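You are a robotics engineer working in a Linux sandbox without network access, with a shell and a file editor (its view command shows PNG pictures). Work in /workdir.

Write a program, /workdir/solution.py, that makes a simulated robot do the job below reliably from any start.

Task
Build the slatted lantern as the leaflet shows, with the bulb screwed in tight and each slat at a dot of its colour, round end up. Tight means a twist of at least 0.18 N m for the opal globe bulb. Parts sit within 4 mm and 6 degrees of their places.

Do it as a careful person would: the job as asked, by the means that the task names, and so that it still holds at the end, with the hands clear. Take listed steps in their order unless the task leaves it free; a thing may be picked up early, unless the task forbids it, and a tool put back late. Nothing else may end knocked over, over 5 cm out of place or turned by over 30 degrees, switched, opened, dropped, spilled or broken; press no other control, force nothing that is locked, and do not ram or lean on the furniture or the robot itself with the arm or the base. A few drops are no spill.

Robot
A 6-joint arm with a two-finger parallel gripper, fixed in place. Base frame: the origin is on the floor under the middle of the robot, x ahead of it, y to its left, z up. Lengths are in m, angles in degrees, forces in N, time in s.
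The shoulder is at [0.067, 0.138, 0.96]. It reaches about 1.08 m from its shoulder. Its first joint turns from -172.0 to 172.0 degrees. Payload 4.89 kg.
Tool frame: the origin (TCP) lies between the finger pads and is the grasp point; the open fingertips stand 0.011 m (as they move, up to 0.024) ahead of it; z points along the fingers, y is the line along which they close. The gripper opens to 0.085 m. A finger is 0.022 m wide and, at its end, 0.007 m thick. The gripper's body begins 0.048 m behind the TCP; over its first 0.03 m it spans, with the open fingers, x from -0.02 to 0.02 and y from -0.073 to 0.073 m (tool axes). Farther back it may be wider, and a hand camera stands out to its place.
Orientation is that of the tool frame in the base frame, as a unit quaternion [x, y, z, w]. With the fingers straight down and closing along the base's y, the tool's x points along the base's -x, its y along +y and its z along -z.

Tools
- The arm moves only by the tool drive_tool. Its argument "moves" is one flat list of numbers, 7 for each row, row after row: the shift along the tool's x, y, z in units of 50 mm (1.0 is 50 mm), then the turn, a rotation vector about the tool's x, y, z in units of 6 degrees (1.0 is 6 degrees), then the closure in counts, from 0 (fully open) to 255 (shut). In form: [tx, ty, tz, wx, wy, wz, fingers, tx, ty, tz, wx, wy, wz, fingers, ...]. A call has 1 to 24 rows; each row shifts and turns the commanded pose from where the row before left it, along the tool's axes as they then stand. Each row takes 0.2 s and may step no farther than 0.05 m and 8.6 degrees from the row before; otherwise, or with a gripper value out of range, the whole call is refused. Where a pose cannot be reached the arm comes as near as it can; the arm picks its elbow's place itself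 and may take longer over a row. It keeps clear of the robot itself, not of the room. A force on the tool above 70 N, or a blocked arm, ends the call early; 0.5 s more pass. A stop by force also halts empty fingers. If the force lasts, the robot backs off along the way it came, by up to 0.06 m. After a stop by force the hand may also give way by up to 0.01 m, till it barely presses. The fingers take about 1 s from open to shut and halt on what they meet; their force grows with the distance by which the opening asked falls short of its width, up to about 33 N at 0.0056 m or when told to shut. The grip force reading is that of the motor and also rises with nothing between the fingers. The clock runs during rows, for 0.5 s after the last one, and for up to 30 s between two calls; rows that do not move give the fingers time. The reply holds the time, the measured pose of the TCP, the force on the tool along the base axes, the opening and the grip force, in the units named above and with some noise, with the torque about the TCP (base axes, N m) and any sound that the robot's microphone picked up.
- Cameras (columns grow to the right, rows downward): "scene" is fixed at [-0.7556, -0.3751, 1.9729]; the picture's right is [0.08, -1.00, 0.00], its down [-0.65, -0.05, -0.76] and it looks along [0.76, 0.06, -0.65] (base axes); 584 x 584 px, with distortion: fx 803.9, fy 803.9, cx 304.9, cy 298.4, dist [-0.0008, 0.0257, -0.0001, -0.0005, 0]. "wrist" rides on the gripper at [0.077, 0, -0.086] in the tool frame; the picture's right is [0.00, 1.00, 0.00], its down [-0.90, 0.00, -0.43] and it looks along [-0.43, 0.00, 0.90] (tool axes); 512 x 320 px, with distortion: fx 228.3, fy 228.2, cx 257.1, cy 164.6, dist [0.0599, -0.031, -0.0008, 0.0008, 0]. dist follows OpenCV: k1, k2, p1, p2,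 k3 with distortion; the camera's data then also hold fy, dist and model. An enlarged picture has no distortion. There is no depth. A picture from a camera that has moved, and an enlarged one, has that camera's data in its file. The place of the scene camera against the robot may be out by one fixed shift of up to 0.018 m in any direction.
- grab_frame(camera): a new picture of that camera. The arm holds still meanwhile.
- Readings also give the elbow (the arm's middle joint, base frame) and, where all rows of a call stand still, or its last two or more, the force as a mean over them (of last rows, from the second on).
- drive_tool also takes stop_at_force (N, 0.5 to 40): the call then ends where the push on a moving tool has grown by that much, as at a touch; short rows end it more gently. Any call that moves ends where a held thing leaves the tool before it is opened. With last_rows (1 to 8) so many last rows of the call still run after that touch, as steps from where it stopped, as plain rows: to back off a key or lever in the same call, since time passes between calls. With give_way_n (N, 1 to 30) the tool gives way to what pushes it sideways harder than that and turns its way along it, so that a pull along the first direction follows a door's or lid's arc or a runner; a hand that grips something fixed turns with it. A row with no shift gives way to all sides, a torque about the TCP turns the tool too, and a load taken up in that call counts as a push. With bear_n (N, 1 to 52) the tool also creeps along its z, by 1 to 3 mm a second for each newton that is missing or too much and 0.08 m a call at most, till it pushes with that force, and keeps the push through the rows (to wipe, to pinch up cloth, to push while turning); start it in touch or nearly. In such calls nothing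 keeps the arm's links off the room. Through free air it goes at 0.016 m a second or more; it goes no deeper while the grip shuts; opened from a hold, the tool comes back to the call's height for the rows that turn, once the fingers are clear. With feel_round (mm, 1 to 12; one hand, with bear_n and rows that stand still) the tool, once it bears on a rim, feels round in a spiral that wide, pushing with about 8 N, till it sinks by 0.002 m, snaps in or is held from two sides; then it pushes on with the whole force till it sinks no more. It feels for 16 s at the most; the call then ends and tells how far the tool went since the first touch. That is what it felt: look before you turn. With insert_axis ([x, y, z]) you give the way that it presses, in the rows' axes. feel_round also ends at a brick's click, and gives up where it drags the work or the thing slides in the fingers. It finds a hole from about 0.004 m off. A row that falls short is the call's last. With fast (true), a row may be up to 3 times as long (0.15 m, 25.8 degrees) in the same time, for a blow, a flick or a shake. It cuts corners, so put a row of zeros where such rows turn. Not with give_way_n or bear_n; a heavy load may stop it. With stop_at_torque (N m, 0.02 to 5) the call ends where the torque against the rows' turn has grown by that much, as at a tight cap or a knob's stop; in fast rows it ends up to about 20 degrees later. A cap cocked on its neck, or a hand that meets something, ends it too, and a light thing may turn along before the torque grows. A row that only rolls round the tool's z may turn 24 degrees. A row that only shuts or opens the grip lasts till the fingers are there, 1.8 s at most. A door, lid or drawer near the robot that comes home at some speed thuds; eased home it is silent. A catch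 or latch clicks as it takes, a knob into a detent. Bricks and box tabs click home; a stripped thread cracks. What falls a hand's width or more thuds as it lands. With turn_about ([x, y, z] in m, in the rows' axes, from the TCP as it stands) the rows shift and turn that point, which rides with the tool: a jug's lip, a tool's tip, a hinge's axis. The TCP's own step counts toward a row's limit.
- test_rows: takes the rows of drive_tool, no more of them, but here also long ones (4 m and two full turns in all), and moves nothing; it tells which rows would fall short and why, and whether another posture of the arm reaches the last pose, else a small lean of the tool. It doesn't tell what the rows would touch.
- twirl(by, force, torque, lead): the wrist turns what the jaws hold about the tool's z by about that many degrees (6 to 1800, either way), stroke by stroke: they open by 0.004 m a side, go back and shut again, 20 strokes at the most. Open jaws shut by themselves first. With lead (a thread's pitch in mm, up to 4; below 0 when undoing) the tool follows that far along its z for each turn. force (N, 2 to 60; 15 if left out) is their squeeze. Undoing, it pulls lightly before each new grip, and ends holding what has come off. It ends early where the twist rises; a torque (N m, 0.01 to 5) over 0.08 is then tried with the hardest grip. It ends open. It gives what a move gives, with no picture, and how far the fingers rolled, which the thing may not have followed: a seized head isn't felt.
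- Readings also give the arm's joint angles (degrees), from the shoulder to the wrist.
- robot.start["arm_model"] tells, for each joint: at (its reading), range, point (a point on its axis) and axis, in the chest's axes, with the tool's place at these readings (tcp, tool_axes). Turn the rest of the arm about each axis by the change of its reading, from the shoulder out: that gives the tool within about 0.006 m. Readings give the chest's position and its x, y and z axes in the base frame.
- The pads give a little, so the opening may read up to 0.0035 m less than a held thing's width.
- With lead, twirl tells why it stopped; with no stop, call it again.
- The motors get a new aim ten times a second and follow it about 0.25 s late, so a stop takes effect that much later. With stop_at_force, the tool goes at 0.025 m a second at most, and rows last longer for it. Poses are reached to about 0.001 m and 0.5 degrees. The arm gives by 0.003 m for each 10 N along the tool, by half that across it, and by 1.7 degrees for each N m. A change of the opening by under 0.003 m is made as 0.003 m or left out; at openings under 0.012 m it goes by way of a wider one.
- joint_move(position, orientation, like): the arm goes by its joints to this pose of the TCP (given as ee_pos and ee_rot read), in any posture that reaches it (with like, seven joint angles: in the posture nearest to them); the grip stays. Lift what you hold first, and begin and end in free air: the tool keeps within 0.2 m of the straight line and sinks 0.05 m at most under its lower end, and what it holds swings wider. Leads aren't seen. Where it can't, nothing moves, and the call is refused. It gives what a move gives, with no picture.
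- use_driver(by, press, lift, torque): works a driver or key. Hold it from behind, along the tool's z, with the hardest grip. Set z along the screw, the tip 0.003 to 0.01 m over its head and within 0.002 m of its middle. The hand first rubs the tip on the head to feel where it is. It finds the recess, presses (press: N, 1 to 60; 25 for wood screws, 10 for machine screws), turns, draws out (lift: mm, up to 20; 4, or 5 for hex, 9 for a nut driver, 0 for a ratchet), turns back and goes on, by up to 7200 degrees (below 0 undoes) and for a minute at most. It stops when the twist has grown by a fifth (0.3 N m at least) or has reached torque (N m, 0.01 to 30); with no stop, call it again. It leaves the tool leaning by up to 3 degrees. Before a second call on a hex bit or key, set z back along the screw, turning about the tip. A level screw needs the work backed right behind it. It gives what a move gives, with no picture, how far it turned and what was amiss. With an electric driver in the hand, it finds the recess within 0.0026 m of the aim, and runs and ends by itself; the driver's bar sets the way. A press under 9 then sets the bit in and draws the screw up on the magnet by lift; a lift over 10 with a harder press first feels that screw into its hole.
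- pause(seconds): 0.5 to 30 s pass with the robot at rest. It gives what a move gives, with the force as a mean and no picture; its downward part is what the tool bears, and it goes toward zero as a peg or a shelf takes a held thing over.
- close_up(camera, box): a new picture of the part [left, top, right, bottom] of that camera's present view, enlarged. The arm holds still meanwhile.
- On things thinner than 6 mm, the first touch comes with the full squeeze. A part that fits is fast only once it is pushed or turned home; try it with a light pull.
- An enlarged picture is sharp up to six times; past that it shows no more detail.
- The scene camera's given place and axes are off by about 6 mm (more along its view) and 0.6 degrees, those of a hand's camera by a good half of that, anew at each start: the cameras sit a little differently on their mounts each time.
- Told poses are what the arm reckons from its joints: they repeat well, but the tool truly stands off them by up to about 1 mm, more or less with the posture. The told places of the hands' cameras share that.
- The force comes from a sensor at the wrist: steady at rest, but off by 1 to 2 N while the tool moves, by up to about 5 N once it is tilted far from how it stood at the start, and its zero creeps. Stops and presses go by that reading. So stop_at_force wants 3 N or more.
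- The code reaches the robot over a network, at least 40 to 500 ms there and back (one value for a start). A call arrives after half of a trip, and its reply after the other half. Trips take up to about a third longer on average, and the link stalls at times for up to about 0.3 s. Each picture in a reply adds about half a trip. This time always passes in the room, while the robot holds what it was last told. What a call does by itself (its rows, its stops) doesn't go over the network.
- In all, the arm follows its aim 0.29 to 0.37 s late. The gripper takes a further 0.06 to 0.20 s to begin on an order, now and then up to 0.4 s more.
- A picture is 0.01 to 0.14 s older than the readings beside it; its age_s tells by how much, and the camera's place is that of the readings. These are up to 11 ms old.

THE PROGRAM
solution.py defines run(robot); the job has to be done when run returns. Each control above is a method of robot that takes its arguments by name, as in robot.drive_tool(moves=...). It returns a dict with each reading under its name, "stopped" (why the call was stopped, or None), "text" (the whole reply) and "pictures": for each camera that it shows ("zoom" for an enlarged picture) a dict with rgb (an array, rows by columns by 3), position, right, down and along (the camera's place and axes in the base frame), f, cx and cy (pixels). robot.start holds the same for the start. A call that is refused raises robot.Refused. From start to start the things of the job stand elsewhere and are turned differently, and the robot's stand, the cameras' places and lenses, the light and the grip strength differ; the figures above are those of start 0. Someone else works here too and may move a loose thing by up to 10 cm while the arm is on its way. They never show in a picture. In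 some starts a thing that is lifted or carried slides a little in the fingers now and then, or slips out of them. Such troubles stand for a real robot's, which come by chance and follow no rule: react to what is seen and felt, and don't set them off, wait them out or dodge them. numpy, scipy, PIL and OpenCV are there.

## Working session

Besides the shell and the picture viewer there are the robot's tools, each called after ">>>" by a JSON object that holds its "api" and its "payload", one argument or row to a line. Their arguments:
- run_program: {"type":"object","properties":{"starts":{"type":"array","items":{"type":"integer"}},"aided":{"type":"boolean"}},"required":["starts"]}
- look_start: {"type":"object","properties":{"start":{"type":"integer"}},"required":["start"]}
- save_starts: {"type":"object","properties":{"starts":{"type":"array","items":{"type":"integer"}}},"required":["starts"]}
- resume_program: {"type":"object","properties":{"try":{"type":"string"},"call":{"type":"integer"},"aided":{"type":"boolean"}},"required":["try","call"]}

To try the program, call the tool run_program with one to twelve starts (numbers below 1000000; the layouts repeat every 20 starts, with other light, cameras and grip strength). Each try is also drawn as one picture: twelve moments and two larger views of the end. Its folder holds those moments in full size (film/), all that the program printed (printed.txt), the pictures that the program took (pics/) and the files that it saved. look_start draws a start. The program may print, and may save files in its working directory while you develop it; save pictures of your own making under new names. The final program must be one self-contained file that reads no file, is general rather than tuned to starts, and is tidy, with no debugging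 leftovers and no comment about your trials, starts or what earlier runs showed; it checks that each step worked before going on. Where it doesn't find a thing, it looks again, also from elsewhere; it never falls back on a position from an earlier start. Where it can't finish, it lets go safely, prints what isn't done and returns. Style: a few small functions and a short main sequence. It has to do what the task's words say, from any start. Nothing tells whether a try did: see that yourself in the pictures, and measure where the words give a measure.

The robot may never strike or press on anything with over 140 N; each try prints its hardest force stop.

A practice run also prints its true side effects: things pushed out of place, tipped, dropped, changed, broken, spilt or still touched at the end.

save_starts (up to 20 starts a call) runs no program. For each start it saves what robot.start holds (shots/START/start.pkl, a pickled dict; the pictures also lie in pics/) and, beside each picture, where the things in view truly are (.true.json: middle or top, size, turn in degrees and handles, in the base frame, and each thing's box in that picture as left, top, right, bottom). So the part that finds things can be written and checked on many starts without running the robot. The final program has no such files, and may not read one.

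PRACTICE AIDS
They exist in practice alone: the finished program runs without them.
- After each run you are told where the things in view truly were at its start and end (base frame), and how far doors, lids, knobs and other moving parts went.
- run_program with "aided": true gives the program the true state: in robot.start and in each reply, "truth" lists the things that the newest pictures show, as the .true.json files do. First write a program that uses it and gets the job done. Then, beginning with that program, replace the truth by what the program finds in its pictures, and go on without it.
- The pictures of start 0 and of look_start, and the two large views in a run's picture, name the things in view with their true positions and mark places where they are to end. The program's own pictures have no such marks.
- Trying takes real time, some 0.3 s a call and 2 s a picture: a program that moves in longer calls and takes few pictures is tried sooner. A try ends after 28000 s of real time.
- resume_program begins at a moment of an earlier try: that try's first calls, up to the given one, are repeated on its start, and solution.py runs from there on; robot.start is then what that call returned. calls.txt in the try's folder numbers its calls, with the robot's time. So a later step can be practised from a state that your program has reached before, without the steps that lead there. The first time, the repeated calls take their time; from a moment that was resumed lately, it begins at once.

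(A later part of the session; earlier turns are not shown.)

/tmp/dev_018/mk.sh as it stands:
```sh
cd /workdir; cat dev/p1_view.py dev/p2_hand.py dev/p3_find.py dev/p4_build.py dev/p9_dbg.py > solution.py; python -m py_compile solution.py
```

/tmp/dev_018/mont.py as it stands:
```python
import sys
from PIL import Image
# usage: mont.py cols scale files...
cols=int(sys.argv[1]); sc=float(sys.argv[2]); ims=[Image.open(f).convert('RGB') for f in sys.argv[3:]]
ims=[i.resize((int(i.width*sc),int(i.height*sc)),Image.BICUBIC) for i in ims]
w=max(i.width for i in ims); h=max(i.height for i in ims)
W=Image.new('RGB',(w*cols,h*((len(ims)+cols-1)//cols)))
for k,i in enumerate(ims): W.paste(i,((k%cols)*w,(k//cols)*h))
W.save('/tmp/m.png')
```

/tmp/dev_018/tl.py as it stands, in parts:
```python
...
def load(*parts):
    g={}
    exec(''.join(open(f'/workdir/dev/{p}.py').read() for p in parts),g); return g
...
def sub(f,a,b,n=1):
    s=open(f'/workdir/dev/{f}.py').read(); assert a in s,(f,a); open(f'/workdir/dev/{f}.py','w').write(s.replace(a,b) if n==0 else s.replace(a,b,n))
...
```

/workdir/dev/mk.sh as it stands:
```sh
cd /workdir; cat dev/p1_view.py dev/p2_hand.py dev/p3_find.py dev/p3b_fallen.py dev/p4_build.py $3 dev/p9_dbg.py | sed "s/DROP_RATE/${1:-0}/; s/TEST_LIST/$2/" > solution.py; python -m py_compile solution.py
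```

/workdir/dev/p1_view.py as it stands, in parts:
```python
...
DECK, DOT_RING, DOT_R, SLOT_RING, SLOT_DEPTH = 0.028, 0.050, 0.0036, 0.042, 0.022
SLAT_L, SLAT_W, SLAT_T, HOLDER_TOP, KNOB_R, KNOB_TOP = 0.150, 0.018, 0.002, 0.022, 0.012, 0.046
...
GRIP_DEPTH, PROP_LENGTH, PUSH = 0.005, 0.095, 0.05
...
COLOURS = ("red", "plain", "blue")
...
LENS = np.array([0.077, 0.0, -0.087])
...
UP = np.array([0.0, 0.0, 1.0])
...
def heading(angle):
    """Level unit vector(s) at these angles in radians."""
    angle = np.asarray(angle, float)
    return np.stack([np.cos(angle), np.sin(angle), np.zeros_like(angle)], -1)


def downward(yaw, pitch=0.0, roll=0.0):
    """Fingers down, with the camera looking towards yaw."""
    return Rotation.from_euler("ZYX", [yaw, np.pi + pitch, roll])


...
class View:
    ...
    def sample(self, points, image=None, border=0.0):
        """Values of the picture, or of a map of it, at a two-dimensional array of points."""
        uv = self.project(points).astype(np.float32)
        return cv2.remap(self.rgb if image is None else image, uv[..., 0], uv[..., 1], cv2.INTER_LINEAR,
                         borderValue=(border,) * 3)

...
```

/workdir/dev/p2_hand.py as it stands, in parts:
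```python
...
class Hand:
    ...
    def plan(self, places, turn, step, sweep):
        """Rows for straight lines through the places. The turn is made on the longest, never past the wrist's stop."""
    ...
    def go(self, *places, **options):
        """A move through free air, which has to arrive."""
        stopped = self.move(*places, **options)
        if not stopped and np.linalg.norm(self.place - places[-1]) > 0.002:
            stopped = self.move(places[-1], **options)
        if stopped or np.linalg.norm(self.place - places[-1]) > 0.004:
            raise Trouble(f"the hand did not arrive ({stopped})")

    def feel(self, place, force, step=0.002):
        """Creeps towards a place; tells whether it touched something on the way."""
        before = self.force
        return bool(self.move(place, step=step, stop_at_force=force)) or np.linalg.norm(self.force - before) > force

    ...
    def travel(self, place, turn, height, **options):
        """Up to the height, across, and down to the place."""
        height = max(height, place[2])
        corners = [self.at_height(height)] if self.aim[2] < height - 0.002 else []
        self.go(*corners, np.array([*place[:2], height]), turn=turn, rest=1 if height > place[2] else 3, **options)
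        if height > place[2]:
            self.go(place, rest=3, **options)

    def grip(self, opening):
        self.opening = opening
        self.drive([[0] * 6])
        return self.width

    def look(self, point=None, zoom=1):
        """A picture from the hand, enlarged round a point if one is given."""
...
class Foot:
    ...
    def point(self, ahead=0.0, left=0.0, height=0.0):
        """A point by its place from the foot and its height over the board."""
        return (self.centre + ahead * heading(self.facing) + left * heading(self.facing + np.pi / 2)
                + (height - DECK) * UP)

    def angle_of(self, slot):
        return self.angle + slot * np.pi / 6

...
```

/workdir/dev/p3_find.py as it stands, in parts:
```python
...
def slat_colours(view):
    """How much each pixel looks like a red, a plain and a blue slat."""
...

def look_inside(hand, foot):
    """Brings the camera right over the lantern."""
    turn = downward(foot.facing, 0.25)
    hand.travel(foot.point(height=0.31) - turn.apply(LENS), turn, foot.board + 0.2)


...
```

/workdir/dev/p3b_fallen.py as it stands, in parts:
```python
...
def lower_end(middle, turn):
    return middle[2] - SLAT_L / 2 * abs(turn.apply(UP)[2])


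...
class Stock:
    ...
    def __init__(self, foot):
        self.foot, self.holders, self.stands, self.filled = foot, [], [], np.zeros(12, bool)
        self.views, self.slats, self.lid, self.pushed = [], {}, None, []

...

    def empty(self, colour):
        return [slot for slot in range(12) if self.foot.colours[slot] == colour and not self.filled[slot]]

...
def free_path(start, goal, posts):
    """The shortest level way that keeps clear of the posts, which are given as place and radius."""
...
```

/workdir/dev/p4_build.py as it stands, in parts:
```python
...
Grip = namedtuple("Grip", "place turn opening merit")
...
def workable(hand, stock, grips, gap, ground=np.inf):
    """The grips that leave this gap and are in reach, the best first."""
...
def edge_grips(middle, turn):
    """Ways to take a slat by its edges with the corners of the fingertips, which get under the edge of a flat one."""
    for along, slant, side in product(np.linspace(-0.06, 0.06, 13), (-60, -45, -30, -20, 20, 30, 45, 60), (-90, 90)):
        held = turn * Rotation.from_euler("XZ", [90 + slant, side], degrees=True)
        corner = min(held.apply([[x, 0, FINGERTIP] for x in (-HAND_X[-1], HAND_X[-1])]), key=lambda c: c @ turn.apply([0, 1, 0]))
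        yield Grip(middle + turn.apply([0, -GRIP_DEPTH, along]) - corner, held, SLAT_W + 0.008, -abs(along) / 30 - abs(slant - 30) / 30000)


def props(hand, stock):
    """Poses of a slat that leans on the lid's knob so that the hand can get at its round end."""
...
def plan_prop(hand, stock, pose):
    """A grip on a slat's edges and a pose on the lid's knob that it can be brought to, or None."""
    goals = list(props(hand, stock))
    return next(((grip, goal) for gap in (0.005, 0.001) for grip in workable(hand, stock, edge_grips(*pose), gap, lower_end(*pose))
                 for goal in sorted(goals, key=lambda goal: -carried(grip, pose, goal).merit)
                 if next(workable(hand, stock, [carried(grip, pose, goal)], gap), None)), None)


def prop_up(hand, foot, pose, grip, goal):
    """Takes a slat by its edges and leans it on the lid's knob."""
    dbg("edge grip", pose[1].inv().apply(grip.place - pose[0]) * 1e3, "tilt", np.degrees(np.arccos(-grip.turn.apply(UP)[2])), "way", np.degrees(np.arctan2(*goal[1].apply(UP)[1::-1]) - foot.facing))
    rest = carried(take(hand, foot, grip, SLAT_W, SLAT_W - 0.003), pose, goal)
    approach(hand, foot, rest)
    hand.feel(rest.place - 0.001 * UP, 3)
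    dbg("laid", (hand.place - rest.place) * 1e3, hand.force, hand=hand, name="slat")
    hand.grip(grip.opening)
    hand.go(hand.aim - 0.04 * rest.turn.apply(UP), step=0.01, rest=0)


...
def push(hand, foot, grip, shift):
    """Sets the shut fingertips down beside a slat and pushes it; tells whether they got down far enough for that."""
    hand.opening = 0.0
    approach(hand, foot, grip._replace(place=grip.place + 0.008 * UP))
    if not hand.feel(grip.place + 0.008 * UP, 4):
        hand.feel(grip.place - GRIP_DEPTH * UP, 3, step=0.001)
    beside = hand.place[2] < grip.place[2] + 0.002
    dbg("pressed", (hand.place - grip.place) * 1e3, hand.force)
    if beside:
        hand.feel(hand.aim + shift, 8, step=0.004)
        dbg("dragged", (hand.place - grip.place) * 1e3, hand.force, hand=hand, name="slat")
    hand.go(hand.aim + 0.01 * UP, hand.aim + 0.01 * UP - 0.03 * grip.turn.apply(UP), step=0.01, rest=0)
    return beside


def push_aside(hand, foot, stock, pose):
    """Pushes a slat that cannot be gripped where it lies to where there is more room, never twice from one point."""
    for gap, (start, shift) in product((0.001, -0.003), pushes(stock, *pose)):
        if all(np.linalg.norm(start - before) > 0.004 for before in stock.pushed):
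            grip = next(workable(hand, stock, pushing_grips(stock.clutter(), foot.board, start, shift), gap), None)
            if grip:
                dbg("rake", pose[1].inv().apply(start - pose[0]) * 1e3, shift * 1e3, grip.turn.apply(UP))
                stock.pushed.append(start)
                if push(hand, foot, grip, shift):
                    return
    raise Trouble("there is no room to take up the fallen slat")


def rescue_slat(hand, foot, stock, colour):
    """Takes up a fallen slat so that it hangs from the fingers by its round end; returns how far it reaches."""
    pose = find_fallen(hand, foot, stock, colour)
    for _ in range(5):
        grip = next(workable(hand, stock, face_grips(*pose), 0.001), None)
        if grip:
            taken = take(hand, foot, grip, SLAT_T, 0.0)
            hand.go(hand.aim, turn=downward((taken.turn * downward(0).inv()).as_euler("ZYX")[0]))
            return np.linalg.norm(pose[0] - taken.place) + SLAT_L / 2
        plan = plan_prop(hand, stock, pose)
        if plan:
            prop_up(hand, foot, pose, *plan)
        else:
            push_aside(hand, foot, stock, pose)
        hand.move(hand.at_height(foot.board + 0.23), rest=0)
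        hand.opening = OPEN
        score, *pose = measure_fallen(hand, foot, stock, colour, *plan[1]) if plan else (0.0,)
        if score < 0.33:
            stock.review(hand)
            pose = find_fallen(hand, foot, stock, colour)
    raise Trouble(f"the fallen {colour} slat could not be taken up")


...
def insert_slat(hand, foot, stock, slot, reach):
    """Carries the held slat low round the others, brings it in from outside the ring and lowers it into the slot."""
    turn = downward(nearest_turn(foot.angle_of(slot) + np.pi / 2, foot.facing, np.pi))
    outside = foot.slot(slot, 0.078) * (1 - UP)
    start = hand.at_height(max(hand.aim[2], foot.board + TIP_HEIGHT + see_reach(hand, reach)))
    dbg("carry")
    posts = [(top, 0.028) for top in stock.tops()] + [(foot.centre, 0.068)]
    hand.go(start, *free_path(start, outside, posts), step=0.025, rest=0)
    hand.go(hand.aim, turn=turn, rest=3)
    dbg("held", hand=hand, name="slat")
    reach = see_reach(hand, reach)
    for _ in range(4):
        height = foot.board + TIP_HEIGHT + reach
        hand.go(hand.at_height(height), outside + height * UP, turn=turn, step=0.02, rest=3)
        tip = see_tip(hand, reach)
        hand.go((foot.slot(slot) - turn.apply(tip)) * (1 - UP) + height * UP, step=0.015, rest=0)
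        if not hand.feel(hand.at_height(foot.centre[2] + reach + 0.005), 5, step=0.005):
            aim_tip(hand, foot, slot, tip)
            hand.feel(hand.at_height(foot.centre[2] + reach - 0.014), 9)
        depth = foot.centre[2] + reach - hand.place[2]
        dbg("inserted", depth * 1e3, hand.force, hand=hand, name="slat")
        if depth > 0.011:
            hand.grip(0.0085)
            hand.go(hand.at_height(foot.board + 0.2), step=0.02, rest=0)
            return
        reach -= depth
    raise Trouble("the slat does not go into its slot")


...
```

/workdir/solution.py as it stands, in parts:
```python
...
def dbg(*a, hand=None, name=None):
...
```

View /workdir/start0/pics/000_scene.png

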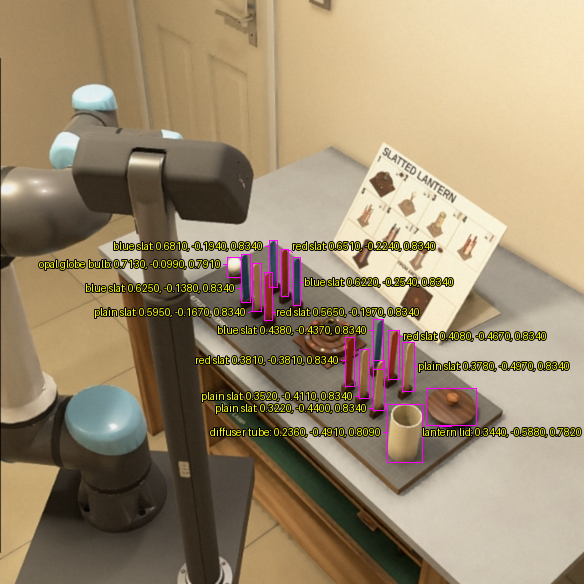

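```bash
cd /workdir; mkdir -p dev/old/c9 && cp dev/p*.py dev/old/c9/; cat > /tmp/e1.py <<'EOF'
from tl import sub
# route: keep outside the rows of holders
sub('p4_build','''    posts = [(top, 0.028) for top in stock.tops()] + [(foot.centre, 0.068)]
    hand.go(start, *free_path(start, outside, posts), step=0.025, rest=0)
''','''    posts = [(holder, 0.052) for holder in stock.holders if np.linalg.norm((holder - start)[:2]) > 0.015]
    hand.go(start, *free_path(start, outside, posts + [(foot.centre, 0.068)]), step=0.025, rest=0)
''')
# grips
sub('p4_build','''(-60, -45, -30, -20, 20, 30, 45, 60), (-90, 90)):''','''(-60, -45, -30, -20, -14, 14, 20, 30, 45, 60), (-90, 90)):''')
sub('p4_build','''        yield Grip(middle + turn.apply([0, -GRIP_DEPTH, along]) - corner, held, SLAT_W + 0.008, -abs(along) / 30 - abs(slant - 30) / 30000)
''','''        merit = -abs(along) / 30 - abs(abs(slant) - 20) / 10000 + slant / 60000
        yield Grip(middle + turn.apply([0, -GRIP_DEPTH, along]) - corner, held, SLAT_W + 0.008, merit)
''')
sub('p4_build','''def prop_up(hand, foot, pose, grip, goal):
    """Takes a slat by its edges and leans it on the lid's knob."""
''','''def prop_up(hand, foot, pose, grip, goal):
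    """Takes a slat by its edges, the harder the more the fingers slant, and leans it on the lid's knob."""
    slant = np.arccos(abs(grip.turn.apply(UP) @ pose[1].apply([0, 1, 0])))
''')
sub('p4_build','SLAT_W, SLAT_W - 0.003), pose, goal)','SLAT_W, SLAT_W - 0.0075 * slant), pose, goal)')
sub('p4_build','''"tilt", np.degrees(np.arccos(-grip.turn.apply(UP)[2])), "way"''','''"slant", np.degrees(slant), "tilt", np.degrees(np.arccos(-grip.turn.apply(UP)[2])), "way"''')
sub('p4_build','''    goals = list(props(hand, stock))
    return next(((grip, goal) for gap in (0.005, 0.001) for grip in workable(hand, stock, edge_grips(*pose), gap, lower_end(*pose))
''','''    goals, grips = list(props(hand, stock)), [grip for grip in edge_grips(*pose) if stock.untried(grip.place)]
    return next(((grip, goal) for gap in (0.005, 0.001) for grip in workable(hand, stock, grips, gap, lower_end(*pose))
''')
sub('p4_build','''        if plan:
            prop_up(''','''        if plan:
            stock.tried.append(plan[0].place)
            prop_up(''')
sub('p4_build','''        if all(np.linalg.norm(start - before) > 0.004 for before in stock.pushed):
''','''        if stock.untried(start):
''')
sub('p4_build','stock.pushed.append(start)','stock.tried.append(start)')
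sub('p3b_fallen','self.lid, self.pushed =','self.lid, self.tried =')
sub('p3b_fallen','''    def empty(self, colour):''','''    def untried(self, place):
        """Whether the fingers have not yet been at a fallen slat from this place."""
        return all(np.linalg.norm(place - before) > 0.006 for before in self.tried)

    def empty(self, colour):''')
sub('p4_build','hand.feel(hand.aim + shift, 8, step=0.004)','hand.feel(hand.aim + shift, 6, step=0.0012)')
# standing slots
s=open('/workdir/dev/p3_find.py').read()
i=s.index('def look_inside')
s=s[:i]+'''def look_inside(hand, foot, aside=0.0):
    """Brings the camera right over the lantern, or aside of there by this shift."""
    turn = downward(foot.facing, 0.25)
    hand.travel(foot.point(height=0.31) + aside - turn.apply(LENS), turn, foot.board + 0.2)


def see_slots(hand, foot, aside=0.0):
    """For each slot: whether its dot's colour shows where a slat's top would be, and whether it has a slat's height."""
    look_inside(hand, foot, aside)
    view = hand.look(foot.point(height=SLAT_L), 1.6)
    colours = slat_colours(view)
    heights = np.r_[np.linspace(0.085, 0.13, 10), SLAT_L + 0.012] - SLOT_DEPTH
    shares = np.zeros((12, len(heights)))
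    for slot, colour in enumerate(foot.colours):
        across = np.linspace(-0.005, 0.005, 5)[:, None] * heading(foot.angle_of(slot) + np.pi / 2)
        face = foot.slot(slot) + heights[:, None, None] * UP + across
        shares[slot] = view.sample(face, colours)[..., COLOURS.index(colour)].mean(1)
    lower, upper, beyond = shares[:, :6].min(1), shares[:, 6:-1].mean(1), shares[:, -1]
    dbg("standing", upper, lower, beyond)
    return upper > 0.5, (upper > 0.5) & (lower > 0.2) & (beyond < 0.5)


def standing_slots(hand, foot, expected):
    """Tells which slots hold a slat. One that is not expected might only lean there, so it is seen from both sides."""
    tops, whole = see_slots(hand, foot)
    standing = tops & expected
    for slot in np.flatnonzero(whole & ~expected):
        aside = 0.06 * heading(foot.angle_of(slot) + np.pi / 2)
        standing[slot] = all(see_slots(hand, foot, side * aside)[1][slot] for side in (-1, 1))
    return standing
'''
open('/workdir/dev/p3_find.py','w').write(s)
EOF
/tmp/py /tmp/e1.py; cat > /tmp/t1.py <<'EOF'
from tl import *
g=load('p1_view','p2_hand','p3_find','p3b_fallen')
H=[np.array([u,v*s,0.])/1e3 for u in(-65,15) for v in (130,172,214) for s in(-1,1)]
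im=np.full((700,1100,3),255,np.uint8); P=lambda p:(int(550-p[1]*2000),int(350-p[0]*2000))
for h in H: cv2.circle(im,P(h),12,(0,0,0),-1)
cv2.circle(im,P([0,0]),112,(0,0,0),2)
rng=np.random.default_rng(0)
for h in H:
  if h[1]<0: continue
  c=tuple(int(x) for x in rng.integers(0,220,3))
  for a in np.radians([0,90,180,270,120,30]):
    o=0.078*g['heading'](a)
    posts=[(x,0.052) for x in H if np.linalg.norm(x-h)>0.015]+[(np.zeros(3),0.068)]
    p=[h,*g['free_path'](h,o,posts)]
    for a_,b in zip(p,p[1:]): cv2.line(im,P(a_),P(b),c,1,cv2.LINE_AA)
cv2.imwrite('/tmp/m.png',im)
EOF
/tmp/py /tmp/t1.py
```

```text
(no output)
```

View /tmp/m.png

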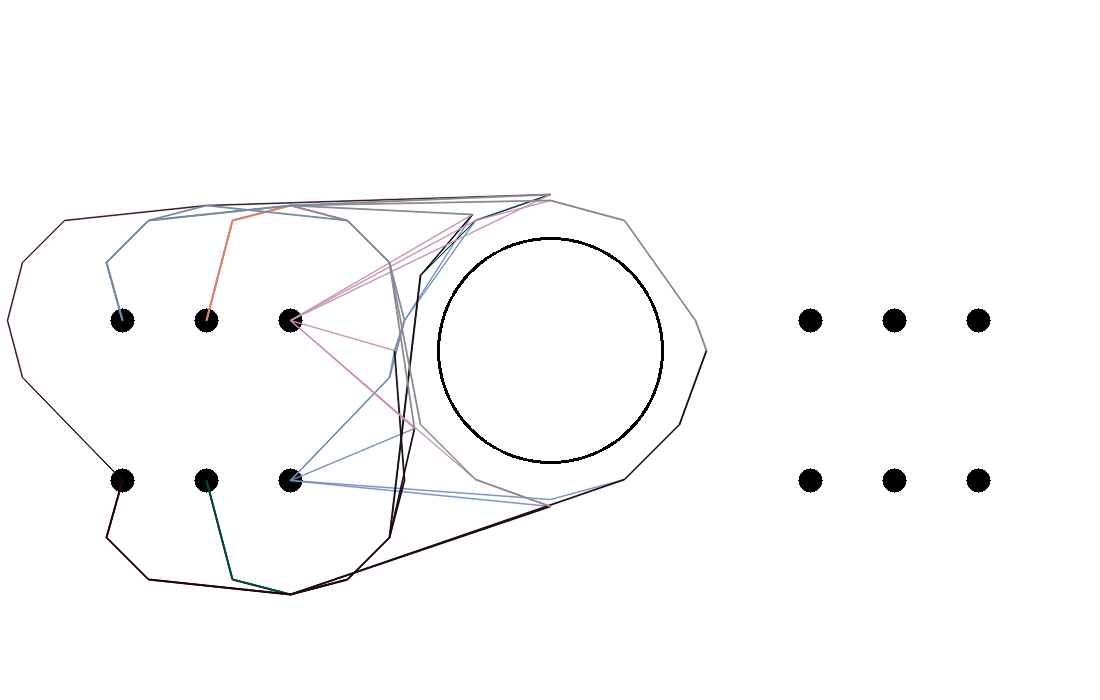

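```bash
cd /workdir; cat > /tmp/e2.py <<'EOF'
from tl import sub
sub('p4_build','''    posts = [(holder, 0.052) for holder in stock.holders if np.linalg.norm((holder - start)[:2]) > 0.015]
''','''    posts = [(post, 0.052) for post in (*stock.holders, *stock.stands, stock.lid) if np.linalg.norm((post - start)[:2]) > 0.015]
''')
EOF
/tmp/py /tmp/e2.py; sh dev/mk.sh 0.2 ""
```

```text
(no output)
```

>>> {"api": "run_program", "payload": {
  "starts": [0,1,2,3,4,5,6,7,8,9,10,11],
  "aided": true
}}

```text
start 0: the program ran to its end; ended at 1927 s after 901 calls; force stops 0; side effects: none; picture: runs/043_start0/film.png
truly, at the start (base frame, m): diffuser tube middle [0.236, -0.491, 0.809], turned -135.0 degrees; red slat middle [0.651, -0.224, 0.834], turned -45.0 degrees; plain slat middle [0.352, -0.411, 0.834], turned -45.0 degrees; blue slat middle [0.622, -0.254, 0.834], turned -45.0 degrees; red slat middle [0.381, -0.381, 0.834], turned -45.0 degrees; plain slat middle [0.322, -0.44, 0.834], turned -45.0 degrees; blue slat middle [0.681, -0.194, 0.834], turned -45.0 degrees; red slat middle [0.565, -0.197, 0.834], turned -45.0 degrees; plain slat middle [0.378, -0.497, 0.834], turned -45.0 degrees; blue slat middle [0.438, -0.437, 0.834], turned -45.0 degrees; red slat middle [0.408, -0.467, 0.834], turned -45.0 degrees; plain slat middle [0.595, -0.167, 0.834], turned -45.0 degrees; blue slat middle [0.625, -0.138, 0.834], turned -45.0 degrees; lantern lid middle [0.344, -0.588, 0.782], turned -135.0 degrees; opal globe bulb middle [0.713, -0.099, 0.791], turned -135.0 degrees
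truly, at the end (base frame, m): diffuser tube middle [0.519, -0.335, 0.835], turned -135.0 degrees; red slat middle [0.549, -0.364, 0.84], turned -134.0 degrees; plain slat middle [0.478, -0.325, 0.84], turned -103.0 degrees; blue slat middle [0.559, -0.323, 0.84], turned -75.0 degrees; red slat middle [0.488, -0.306, 0.84], turned -133.0 degrees; plain slat middle [0.56, -0.345, 0.84], turned -104.0 degrees; blue slat middle [0.631, -0.144, 0.79], turned 153.0 degrees; red slat middle [0.548, -0.305, 0.84], turned -43.0 degrees; plain slat middle [0.509, -0.376, 0.84], turned 166.0 degrees; blue slat middle [0.507, -0.295, 0.84], turned 16.0 degrees; red slat middle [0.49, -0.365, 0.84], turned -45.0 degrees; plain slat middle [0.529, -0.294, 0.84], turned -13.0 degrees; blue slat middle [0.479, -0.347, 0.84], turned -73.0 degrees; lantern lid middle [0.343, -0.589, 0.782], turned -135.0 degrees; opal globe bulb middle [0.519, -0.335, 0.835], turned 51.0 degrees; lantern foot middle [0.519, -0.335, 0.791], turned -134.0 degrees
not done: slats, lid (1 of the slats are not in their slots)

start 1: the program ran to its end; ended at 1130 s after 704 calls; force stops 0; side effects: none; picture: runs/043_start1/film.png
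truly, at the start (base frame, m): diffuser tube middle [0.307, -0.562, 0.809], turned -135.0 degrees; red slat middle [0.722, -0.295, 0.834], turned -45.0 degrees; plain slat middle [0.422, -0.481, 0.834], turned -45.0 degrees; blue slat middle [0.692, -0.324, 0.834], turned -45.0 degrees; red slat middle [0.452, -0.452, 0.834], turned -45.0 degrees; plain slat middle [0.393, -0.511, 0.834], turned -45.0 degrees; blue slat middle [0.752, -0.265, 0.834], turned -45.0 degrees; red slat middle [0.636, -0.268, 0.834], turned -45.0 degrees; plain slat middle [0.449, -0.568, 0.834], turned -45.0 degrees; blue slat middle [0.509, -0.508, 0.834], turned -45.0 degrees; red slat middle [0.479, -0.538, 0.834], turned -45.0 degrees; plain slat middle [0.666, -0.238, 0.834], turned -45.0 degrees; blue slat middle [0.695, -0.208, 0.834], turned -45.0 degrees; lantern lid middle [0.414, -0.659, 0.782], turned -135.0 degrees; opal globe bulb middle [0.784, -0.17, 0.791], turned -135.0 degrees; lantern foot middle [0.59, -0.406, 0.791], turned -135.0 degrees
truly, at the end (base frame, m): diffuser tube middle [0.59, -0.405, 0.835], turned -135.0 degrees; plain slat middle [0.548, -0.396, 0.84], turned -104.0 degrees; blue slat middle [0.63, -0.394, 0.84], turned -74.0 degrees; red slat middle [0.559, -0.377, 0.84], turned -134.0 degrees; red slat middle [0.618, -0.375, 0.84], turned -44.0 degrees; plain slat middle [0.579, -0.448, 0.84], turned -14.0 degrees; blue slat middle [0.578, -0.366, 0.84], turned -164.0 degrees; red slat middle [0.56, -0.437, 0.84], turned -44.0 degrees; plain slat middle [0.599, -0.365, 0.84], turned -14.0 degrees; blue slat middle [0.549, -0.418, 0.84], turned -74.0 degrees; lantern lid middle [0.59, -0.406, 0.924], turned -126.0 degrees; lantern foot middle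 [0.59, -0.406, 0.791], turned -134.0 degrees; grey craft board middle [0.583, -0.399, 0.76], turned -135.0 degrees

start 2: the program ran to its end; ended at 1520 s after 938 calls; force stops 0; side effects: none; picture: runs/043_start2/film.png
truly, at the start (base frame, m): diffuser tube middle [0.272, -0.455, 0.809], turned -135.0 degrees; red slat middle [0.687, -0.188, 0.834], turned -45.0 degrees; plain slat middle [0.387, -0.375, 0.834], turned -45.0 degrees; blue slat middle [0.657, -0.218, 0.834], turned -45.0 degrees; red slat middle [0.417, -0.345, 0.834], turned -45.0 degrees; plain slat middle [0.357, -0.405, 0.834], turned -45.0 degrees; blue slat middle [0.717, -0.159, 0.834], turned -45.0 degrees; red slat middle [0.601, -0.162, 0.834], turned -45.0 degrees; plain slat middle [0.414, -0.461, 0.834], turned -45.0 degrees; blue slat middle [0.473, -0.402, 0.834], turned -45.0 degrees; red slat middle [0.444, -0.432, 0.834], turned -45.0 degrees; plain slat middle [0.63, -0.132, 0.834], turned -45.0 degrees; blue slat middle [0.66, -0.102, 0.834], turned -45.0 degrees; lantern lid middle [0.379, -0.553, 0.782], turned -135.0 degrees; opal globe bulb middle [0.748, -0.063, 0.791], turned -135.0 degrees; lantern foot middle [0.554, -0.3, 0.791], turned -135.0 degrees
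truly, at the end (base frame, m): diffuser tube middle [0.554, -0.299, 0.835], turned -135.0 degrees; plain slat middle [0.514, -0.29, 0.84], turned 76.0 degrees; blue slat middle [0.594, -0.288, 0.84], turned -74.0 degrees; red slat middle [0.524, -0.271, 0.84], turned -133.0 degrees; blue slat middle [0.514, -0.312, 0.84], turned 106.0 degrees; red slat middle [0.583, -0.269, 0.84], turned -44.0 degrees; plain slat middle [0.545, -0.341, 0.84], turned -13.0 degrees; blue slat middle [0.542, -0.259, 0.84], turned 18.0 degrees; red slat middle [0.526, -0.33, 0.84], turned 136.0 degrees; plain slat middle [0.564, -0.259, 0.84], turned -13.0 degrees; blue slat middle [0.566, -0.34, 0.84], turned 16.0 degrees; lantern lid middle [0.554, -0.298, 0.924], turned -135.0 degrees; lantern foot middle [0.554, -0.3, 0.791], turned -134.0 degrees; grey craft board middle [0.547, -0.293, 0.76], turned -135.0 degrees

start 3: the program ran to its end; ended at 962 s after 551 calls; force stops 0; side effects: none; picture: runs/043_start3/film.png
truly, at the start (base frame, m): diffuser tube middle [0.378, -0.42, 0.809], turned -135.0 degrees; red slat middle [0.793, -0.153, 0.834], turned -45.0 degrees; plain slat middle [0.493, -0.34, 0.834], turned -45.0 degrees; blue slat middle [0.763, -0.183, 0.834], turned -45.0 degrees; red slat middle [0.523, -0.31, 0.834], turned -45.0 degrees; plain slat middle [0.463, -0.37, 0.834], turned -45.0 degrees; blue slat middle [0.823, -0.123, 0.834], turned -45.0 degrees; red slat middle [0.707, -0.126, 0.834], turned -45.0 degrees; plain slat middle [0.52, -0.426, 0.834], turned -45.0 degrees; blue slat middle [0.579, -0.367, 0.834], turned -45.0 degrees; red slat middle [0.55, -0.396, 0.834], turned -45.0 degrees; plain slat middle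 [0.736, -0.097, 0.834], turned -45.0 degrees; blue slat middle [0.766, -0.067, 0.834], turned -45.0 degrees; lantern lid middle [0.485, -0.518, 0.782], turned -135.0 degrees; opal globe bulb middle [0.855, -0.028, 0.791], turned -135.0 degrees
truly, at the end (base frame, m): diffuser tube middle [0.66, -0.264, 0.835], turned -135.0 degrees; red slat middle [0.691, -0.293, 0.84], turned -134.0 degrees; plain slat middle [0.62, -0.255, 0.84], turned -105.0 degrees; blue slat middle [0.701, -0.253, 0.84], turned -74.0 degrees; red slat middle [0.63, -0.236, 0.84], turned -134.0 degrees; plain slat middle [0.701, -0.274, 0.84], turned -103.0 degrees; blue slat middle [0.62, -0.276, 0.84], turned -73.0 degrees; red slat middle [0.69, -0.234, 0.84], turned -44.0 degrees; plain slat middle [0.65, -0.305, 0.84], turned -14.0 degrees; blue slat middle [0.648, -0.224, 0.84], turned 16.0 degrees; red slat middle [0.631, -0.295, 0.84], turned 137.0 degrees; plain slat middle [0.67, -0.223, 0.84], turned -13.0 degrees; lantern lid middle [0.66, -0.266, 0.924], turned -135.0 degrees; lantern foot middle [0.66, -0.264, 0.791], turned -134.0 degrees; grey craft board middle [0.653, -0.257, 0.76], turned -135.0 degrees

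start 4: the program ran to its end; ended at 966 s after 549 calls; force stops 0; side effects: none; picture: runs/043_start4/film.png
truly, at the start (base frame, m): diffuser tube middle [0.201, -0.526, 0.809], turned -135.0 degrees; red slat middle [0.616, -0.259, 0.834], turned -45.0 degrees; plain slat middle [0.316, -0.446, 0.834], turned -45.0 degrees; blue slat middle [0.586, -0.289, 0.834], turned -45.0 degrees; red slat middle [0.346, -0.416, 0.834], turned -45.0 degrees; plain slat middle [0.287, -0.476, 0.834], turned -45.0 degrees; blue slat middle [0.646, -0.23, 0.834], turned -45.0 degrees; red slat middle [0.53, -0.232, 0.834], turned -45.0 degrees; plain slat middle [0.343, -0.532, 0.834], turned -45.0 degrees; blue slat middle [0.403, -0.473, 0.834], turned -45.0 degrees; red slat middle [0.373, -0.502, 0.834], turned -45.0 degrees; plain slat middle [0.56, -0.203, 0.834], turned -45.0 degrees; blue slat middle [0.589, -0.173, 0.834], turned -45.0 degrees; lantern lid middle [0.308, -0.624, 0.782], turned -135.0 degrees; opal globe bulb middle [0.678, -0.134, 0.791], turned -135.0 degrees; lantern foot middle [0.484, -0.371, 0.791], turned -135.0 degrees
truly, at the end (base frame, m): diffuser tube middle [0.484, -0.37, 0.835], turned -135.0 degrees; red slat middle [0.513, -0.4, 0.84], turned -134.0 degrees; plain slat middle [0.443, -0.36, 0.84], turned -104.0 degrees; red slat middle [0.453, -0.341, 0.84], turned -134.0 degrees; blue slat middle [0.495, -0.411, 0.84], turned 16.0 degrees; red slat middle [0.513, -0.339, 0.84], turned -44.0 degrees; plain slat middle [0.473, -0.411, 0.84], turned -13.0 degrees; blue slat middle [0.472, -0.33, 0.84], turned 16.0 degrees; red slat middle [0.454, -0.401, 0.84], turned -44.0 degrees; plain slat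 middle [0.494, -0.33, 0.84], turned -14.0 degrees; blue slat middle [0.443, -0.382, 0.84], turned -75.0 degrees; lantern lid middle [0.484, -0.371, 0.924], turned -135.0 degrees; lantern foot middle [0.483, -0.37, 0.791], turned -134.0 degrees; grey craft board middle [0.477, -0.363, 0.76], turned -135.0 degrees

start 5: the program ran to its end; ended at 1106 s after 606 calls; force stops 0; side effects: none; picture: runs/043_start5/film.png
truly, at the start (base frame, m): diffuser tube middle [0.342, -0.597, 0.809], turned -135.0 degrees; red slat middle [0.758, -0.33, 0.834], turned -45.0 degrees; plain slat middle [0.458, -0.517, 0.834], turned -45.0 degrees; blue slat middle [0.728, -0.36, 0.834], turned -45.0 degrees; red slat middle [0.487, -0.487, 0.834], turned -45.0 degrees; plain slat middle [0.428, -0.546, 0.834], turned -45.0 degrees; blue slat middle [0.787, -0.3, 0.834], turned -45.0 degrees; red slat middle [0.671, -0.303, 0.834], turned -45.0 degrees; plain slat middle [0.485, -0.603, 0.834], turned -45.0 degrees; blue slat middle [0.544, -0.544, 0.834], turned -45.0 degrees; red slat middle [0.514, -0.573, 0.834], turned -45.0 degrees; plain slat middle [0.701, -0.273, 0.834], turned -45.0 degrees; blue slat middle [0.731, -0.244, 0.834], turned -45.0 degrees; lantern lid middle [0.45, -0.694, 0.782], turned -135.0 degrees; opal globe bulb middle [0.819, -0.205, 0.791], turned -135.0 degrees; lantern foot middle [0.625, -0.441, 0.791], turned -135.0 degrees
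truly, at the end (base frame, m): diffuser tube middle [0.624, -0.441, 0.835], turned -135.0 degrees; plain slat middle [0.584, -0.431, 0.84], turned -104.0 degrees; blue slat middle [0.665, -0.429, 0.84], turned -74.0 degrees; red slat middle [0.595, -0.412, 0.84], turned -134.0 degrees; blue slat middle [0.585, -0.453, 0.84], turned -73.0 degrees; red slat middle [0.654, -0.411, 0.84], turned -43.0 degrees; plain slat middle [0.615, -0.483, 0.84], turned -14.0 degrees; blue slat middle [0.613, -0.401, 0.84], turned 16.0 degrees; red slat middle [0.596, -0.472, 0.84], turned -43.0 degrees; plain slat middle [0.635, -0.401, 0.84], turned -14.0 degrees; lantern lid middle [0.624, -0.441, 0.924], turned -135.0 degrees; lantern foot middle [0.625, -0.441, 0.791], turned -134.0 degrees; grey craft board middle [0.618, -0.434, 0.76], turned -135.0 degrees

start 6: the program ran to its end; ended at 1184 s after 709 calls; force stops 0; side effects: none; picture: runs/043_start6/film.png
truly, at the start (base frame, m): diffuser tube middle [0.342, -0.455, 0.809], turned -135.0 degrees; red slat middle [0.758, -0.189, 0.834], turned -45.0 degrees; plain slat middle [0.458, -0.375, 0.834], turned -45.0 degrees; blue slat middle [0.728, -0.218, 0.834], turned -45.0 degrees; red slat middle [0.487, -0.346, 0.834], turned -45.0 degrees; plain slat middle [0.428, -0.405, 0.834], turned -45.0 degrees; blue slat middle [0.787, -0.159, 0.834], turned -45.0 degrees; red slat middle [0.671, -0.162, 0.834], turned -45.0 degrees; plain slat middle [0.485, -0.462, 0.834], turned -45.0 degrees; blue slat middle [0.544, -0.402, 0.834], turned -45.0 degrees; red slat middle [0.514, -0.432, 0.834], turned -45.0 degrees; plain slat middle [0.701, -0.132, 0.834], turned -45.0 degrees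; blue slat middle [0.731, -0.102, 0.834], turned -45.0 degrees; lantern lid middle [0.45, -0.553, 0.782], turned -135.0 degrees; opal globe bulb middle [0.819, -0.063, 0.791], turned -135.0 degrees
truly, at the end (base frame, m): diffuser tube middle [0.625, -0.299, 0.835], turned -136.0 degrees; plain slat middle [0.584, -0.29, 0.84], turned -104.0 degrees; blue slat middle [0.665, -0.288, 0.84], turned -74.0 degrees; red slat middle [0.595, -0.271, 0.84], turned -134.0 degrees; plain slat middle [0.666, -0.31, 0.84], turned -104.0 degrees; blue slat middle [0.584, -0.312, 0.84], turned -74.0 degrees; red slat middle [0.654, -0.27, 0.84], turned -44.0 degrees; plain slat middle [0.615, -0.341, 0.84], turned -14.0 degrees; blue slat middle [0.613, -0.26, 0.84], turned 16.0 degrees; red slat middle [0.596, -0.33, 0.84], turned -43.0 degrees; plain slat middle [0.635, -0.259, 0.84], turned -14.0 degrees; blue slat middle [0.636, -0.34, 0.84], turned 16.0 degrees; lantern lid middle [0.626, -0.3, 0.924], turned -135.0 degrees; lantern foot middle [0.625, -0.3, 0.791], turned -134.0 degrees; grey craft board middle [0.618, -0.293, 0.76], turned -135.0 degrees

start 7: the program ran to its end; ended at 1335 s after 724 calls; force stops 0; side effects: none; picture: runs/043_start7/film.png
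truly, at the start (base frame, m): diffuser tube middle [0.272, -0.455, 0.809], turned -135.0 degrees; red slat middle [0.687, -0.188, 0.834], turned -45.0 degrees; plain slat middle [0.387, -0.375, 0.834], turned -45.0 degrees; blue slat middle [0.657, -0.218, 0.834], turned -45.0 degrees; red slat middle [0.417, -0.345, 0.834], turned -45.0 degrees; plain slat middle [0.357, -0.405, 0.834], turned -45.0 degrees; blue slat middle [0.717, -0.159, 0.834], turned -45.0 degrees; red slat middle [0.601, -0.162, 0.834], turned -45.0 degrees; plain slat middle [0.414, -0.461, 0.834], turned -45.0 degrees; blue slat middle [0.473, -0.402, 0.834], turned -45.0 degrees; red slat middle [0.444, -0.432, 0.834], turned -45.0 degrees; plain slat middle [0.63, -0.132, 0.834], turned -45.0 degrees; blue slat middle [0.66, -0.102, 0.834], turned -45.0 degrees; lantern lid middle [0.379, -0.553, 0.782], turned -135.0 degrees; opal globe bulb middle [0.748, -0.063, 0.791], turned -135.0 degrees; lantern foot middle [0.554, -0.3, 0.791], turned -135.0 degrees
truly, at the end (base frame, m): diffuser tube middle [0.554, -0.299, 0.835], turned -135.0 degrees; plain slat middle [0.513, -0.29, 0.84], turned -104.0 degrees; blue slat middle [0.595, -0.288, 0.84], turned -73.0 degrees; red slat middle [0.524, -0.271, 0.84], turned -135.0 degrees; plain slat middle [0.595, -0.31, 0.84], turned -103.0 degrees; blue slat middle [0.566, -0.34, 0.84], turned 17.0 degrees; red slat middle [0.583, -0.269, 0.84], turned -43.0 degrees; plain slat middle [0.544, -0.341, 0.84], turned -13.0 degrees; blue slat middle [0.542, -0.26, 0.84], turned 16.0 degrees; red slat middle [0.525, -0.33, 0.84], turned -43.0 degrees; plain slat middle [0.564, -0.259, 0.84], turned -14.0 degrees; blue slat middle [0.514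, -0.312, 0.84], turned -74.0 degrees; lantern lid middle [0.554, -0.299, 0.924], turned -138.0 degrees; lantern foot middle [0.554, -0.3, 0.791], turned -134.0 degrees; grey craft board middle [0.547, -0.293, 0.76], turned -135.0 degrees

start 8: the program ran to its end; ended at 1134 s after 659 calls; force stops 0; side effects: none; picture: runs/043_start8/film.png
truly, at the start (base frame, m): diffuser tube middle [0.377, -0.491, 0.809], turned -135.0 degrees; red slat middle [0.793, -0.224, 0.834], turned -45.0 degrees; plain slat middle [0.493, -0.411, 0.834], turned -45.0 degrees; blue slat middle [0.763, -0.254, 0.834], turned -45.0 degrees; red slat middle [0.523, -0.381, 0.834], turned -45.0 degrees; plain slat middle [0.463, -0.44, 0.834], turned -45.0 degrees; blue slat middle [0.823, -0.194, 0.834], turned -45.0 degrees; red slat middle [0.707, -0.197, 0.834], turned -45.0 degrees; plain slat middle [0.52, -0.497, 0.834], turned -45.0 degrees; blue slat middle [0.579, -0.438, 0.834], turned -45.0 degrees; red slat middle [0.55, -0.467, 0.834], turned -45.0 degrees; plain slat middle [0.736, -0.167, 0.834], turned -45.0 degrees; blue slat middle [0.766, -0.138, 0.834], turned -45.0 degrees; lantern lid middle [0.485, -0.588, 0.782], turned -135.0 degrees; opal globe bulb middle [0.854, -0.099, 0.791], turned -135.0 degrees
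truly, at the end (base frame, m): diffuser tube middle [0.661, -0.335, 0.835], turned -135.0 degrees; plain slat middle [0.619, -0.325, 0.84], turned -105.0 degrees; red slat middle [0.63, -0.306, 0.84], turned -133.0 degrees; plain slat middle [0.65, -0.376, 0.84], turned -13.0 degrees; blue slat middle [0.648, -0.295, 0.84], turned 17.0 degrees; red slat middle [0.631, -0.366, 0.84], turned -44.0 degrees; plain slat middle [0.67, -0.294, 0.84], turned -12.0 degrees; blue slat middle [0.62, -0.347, 0.84], turned 106.0 degrees; lantern lid middle [0.659, -0.335, 0.924], turned -135.0 degrees; lantern foot middle [0.66, -0.335, 0.791], turned -134.0 degrees; grey craft board middle [0.653, -0.328, 0.76], turned -135.0 degrees

start 9: the program ran to its end; ended at 1275 s after 686 calls; force stops 0; side effects: sl slat8 on the floor; picture: runs/043_start9/film.png
truly, at the start (base frame, m): diffuser tube middle [0.378, -0.42, 0.809], turned -135.0 degrees; red slat middle [0.793, -0.153, 0.834], turned -45.0 degrees; plain slat middle [0.493, -0.34, 0.834], turned -45.0 degrees; blue slat middle [0.763, -0.183, 0.834], turned -45.0 degrees; red slat middle [0.523, -0.31, 0.834], turned -45.0 degrees; plain slat middle [0.463, -0.37, 0.834], turned -45.0 degrees; blue slat middle [0.823, -0.123, 0.834], turned -45.0 degrees; red slat middle [0.707, -0.126, 0.834], turned -45.0 degrees; plain slat middle [0.52, -0.426, 0.834], turned -45.0 degrees; blue slat middle [0.579, -0.367, 0.834], turned -45.0 degrees; red slat middle [0.55, -0.396, 0.834], turned -45.0 degrees; plain slat middle [0.736, -0.097, 0.834], turned -45.0 degrees; blue slat middle [0.766, -0.067, 0.834], turned -45.0 degrees; lantern lid middle [0.485, -0.518, 0.782], turned -135.0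 degrees; opal globe bulb middle [0.855, -0.028, 0.791], turned -135.0 degrees; lantern foot middle [0.66, -0.264, 0.791], turned -135.0 degrees
truly, at the end (base frame, m): diffuser tube middle [0.66, -0.264, 0.835], turned -135.0 degrees; red slat middle [0.691, -0.293, 0.84], turned -133.0 degrees; plain slat middle [0.62, -0.254, 0.84], turned -104.0 degrees; blue slat middle [0.701, -0.252, 0.84], turned -74.0 degrees; red slat middle [0.63, -0.235, 0.84], turned -132.0 degrees; plain slat middle [0.701, -0.274, 0.84], turned -103.0 degrees; blue slat middle [0.588, -0.402, 0.76], turned -33.0 degrees; red slat middle [0.689, -0.234, 0.84], turned -44.0 degrees; plain slat middle [0.651, -0.305, 0.84], turned -14.0 degrees; red slat middle [0.631, -0.295, 0.84], turned -45.0 degrees; plain slat middle [0.67, -0.224, 0.84], turned -12.0 degrees; blue slat middle [0.649, -0.224, 0.84], turned 16.0 degrees; lantern lid middle [0.485, -0.518, 0.782], turned -135.0 degrees; opal globe bulb middle [0.661, -0.264, 0.835], turned 48.0 degrees; lantern foot middle [0.66, -0.264, 0.791], turned -134.0 degrees; grey craft board middle [0.653, -0.257, 0.76], turned -135.0 degrees
not done: slats, lid (2 of the slats are not in their slots)

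start 10: the program ran to its end; ended at 1123 s after 612 calls; force stops 0; side effects: none; picture: runs/043_start10/film.png
truly, at the start (base frame, m): diffuser tube middle [0.271, -0.526, 0.809], turned -135.0 degrees; red slat middle [0.687, -0.259, 0.834], turned -45.0 degrees; plain slat middle [0.387, -0.446, 0.834], turned -45.0 degrees; blue slat middle [0.657, -0.289, 0.834], turned -45.0 degrees; red slat middle [0.417, -0.416, 0.834], turned -45.0 degrees; plain slat middle [0.357, -0.476, 0.834], turned -45.0 degrees; blue slat middle [0.717, -0.23, 0.834], turned -45.0 degrees; red slat middle [0.601, -0.232, 0.834], turned -45.0 degrees; plain slat middle [0.414, -0.532, 0.834], turned -45.0 degrees; blue slat middle [0.473, -0.473, 0.834], turned -45.0 degrees; red slat middle [0.444, -0.503, 0.834], turned -45.0 degrees; plain slat middle [0.63, -0.203, 0.834], turned -45.0 degrees; blue slat middle [0.66, -0.173, 0.834], turned -45.0 degrees; lantern lid middle [0.379, -0.624, 0.782], turned -135.0 degrees; opal globe bulb middle [0.748, -0.134, 0.791], turned -135.0 degrees; lantern foot middle [0.554, -0.371, 0.791], turned -135.0 degrees
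truly, at the end (base frame, m): diffuser tube middle [0.554, -0.37, 0.835], turned -135.0 degrees; red slat middle [0.585, -0.4, 0.84], turned -133.0 degrees; plain slat middle [0.513, -0.361, 0.84], turned -103.0 degrees; red slat middle [0.524, -0.342, 0.84], turned -134.0 degrees; blue slat middle [0.514, -0.382, 0.84], turned -74.0 degrees; plain slat middle [0.544, -0.413, 0.84], turned -14.0 degrees; blue slat middle [0.542, -0.33, 0.84], turned 16.0 degrees; red slat middle [0.526, -0.401, 0.84], turned -43.0 degrees; plain slat middle [0.564, -0.33, 0.84], turned -14.0 degrees; lantern lid middle [0.554, -0.37, 0.924], turned -140.0 degrees; lantern foot middle [0.554, -0.371, 0.791], turned -134.0 degrees; grey craft board middle [0.547, -0.364, 0.76], turned -135.0 degrees

start 11: the program ran to its end; ended at 1859 s after 1015 calls; force stops 0; side effects: none; picture: runs/043_start11/film.png
truly, at the start (base frame, m): diffuser tube middle [0.307, -0.491, 0.809], turned -135.0 degrees; red slat middle [0.722, -0.224, 0.834], turned -45.0 degrees; plain slat middle [0.422, -0.411, 0.834], turned -45.0 degrees; blue slat middle [0.693, -0.254, 0.834], turned -45.0 degrees; red slat middle [0.452, -0.381, 0.834], turned -45.0 degrees; plain slat middle [0.393, -0.44, 0.834], turned -45.0 degrees; blue slat middle [0.752, -0.194, 0.834], turned -45.0 degrees; red slat middle [0.636, -0.197, 0.834], turned -45.0 degrees; plain slat middle [0.449, -0.497, 0.834], turned -45.0 degrees; blue slat middle [0.509, -0.437, 0.834], turned -45.0 degrees; red slat middle [0.479, -0.467, 0.834], turned -45.0 degrees; plain slat middle [0.666, -0.167, 0.834], turned -45.0 degrees; blue slat middle [0.695, -0.138, 0.834], turned -45.0 degrees; lantern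 lid middle [0.414, -0.588, 0.782], turned -135.0 degrees; opal globe bulb middle [0.784, -0.099, 0.791], turned -135.0 degrees; lantern foot middle [0.59, -0.335, 0.791], turned -135.0 degrees
truly, at the end (base frame, m): diffuser tube middle [0.59, -0.334, 0.835], turned -135.0 degrees; plain slat middle [0.549, -0.325, 0.84], turned -104.0 degrees; blue slat middle [0.63, -0.323, 0.84], turned -74.0 degrees; red slat middle [0.559, -0.306, 0.84], turned 47.0 degrees; plain slat middle [0.63, -0.345, 0.84], turned 76.0 degrees; blue slat middle [0.55, -0.347, 0.84], turned -74.0 degrees; red slat middle [0.619, -0.305, 0.84], turned -43.0 degrees; plain slat middle [0.58, -0.376, 0.84], turned 167.0 degrees; blue slat middle [0.578, -0.295, 0.84], turned 16.0 degrees; red slat middle [0.561, -0.366, 0.84], turned -44.0 degrees; plain slat middle [0.6, -0.294, 0.84], turned -14.0 degrees; blue slat middle [0.602, -0.375, 0.84], turned 16.0 degrees; lantern lid middle [0.59, -0.335, 0.924], turned -135.0 degrees; lantern foot middle [0.59, -0.335, 0.791], turned -134.0 degrees; grey craft board middle [0.583, -0.328, 0.76], turned -135.0 degrees
```

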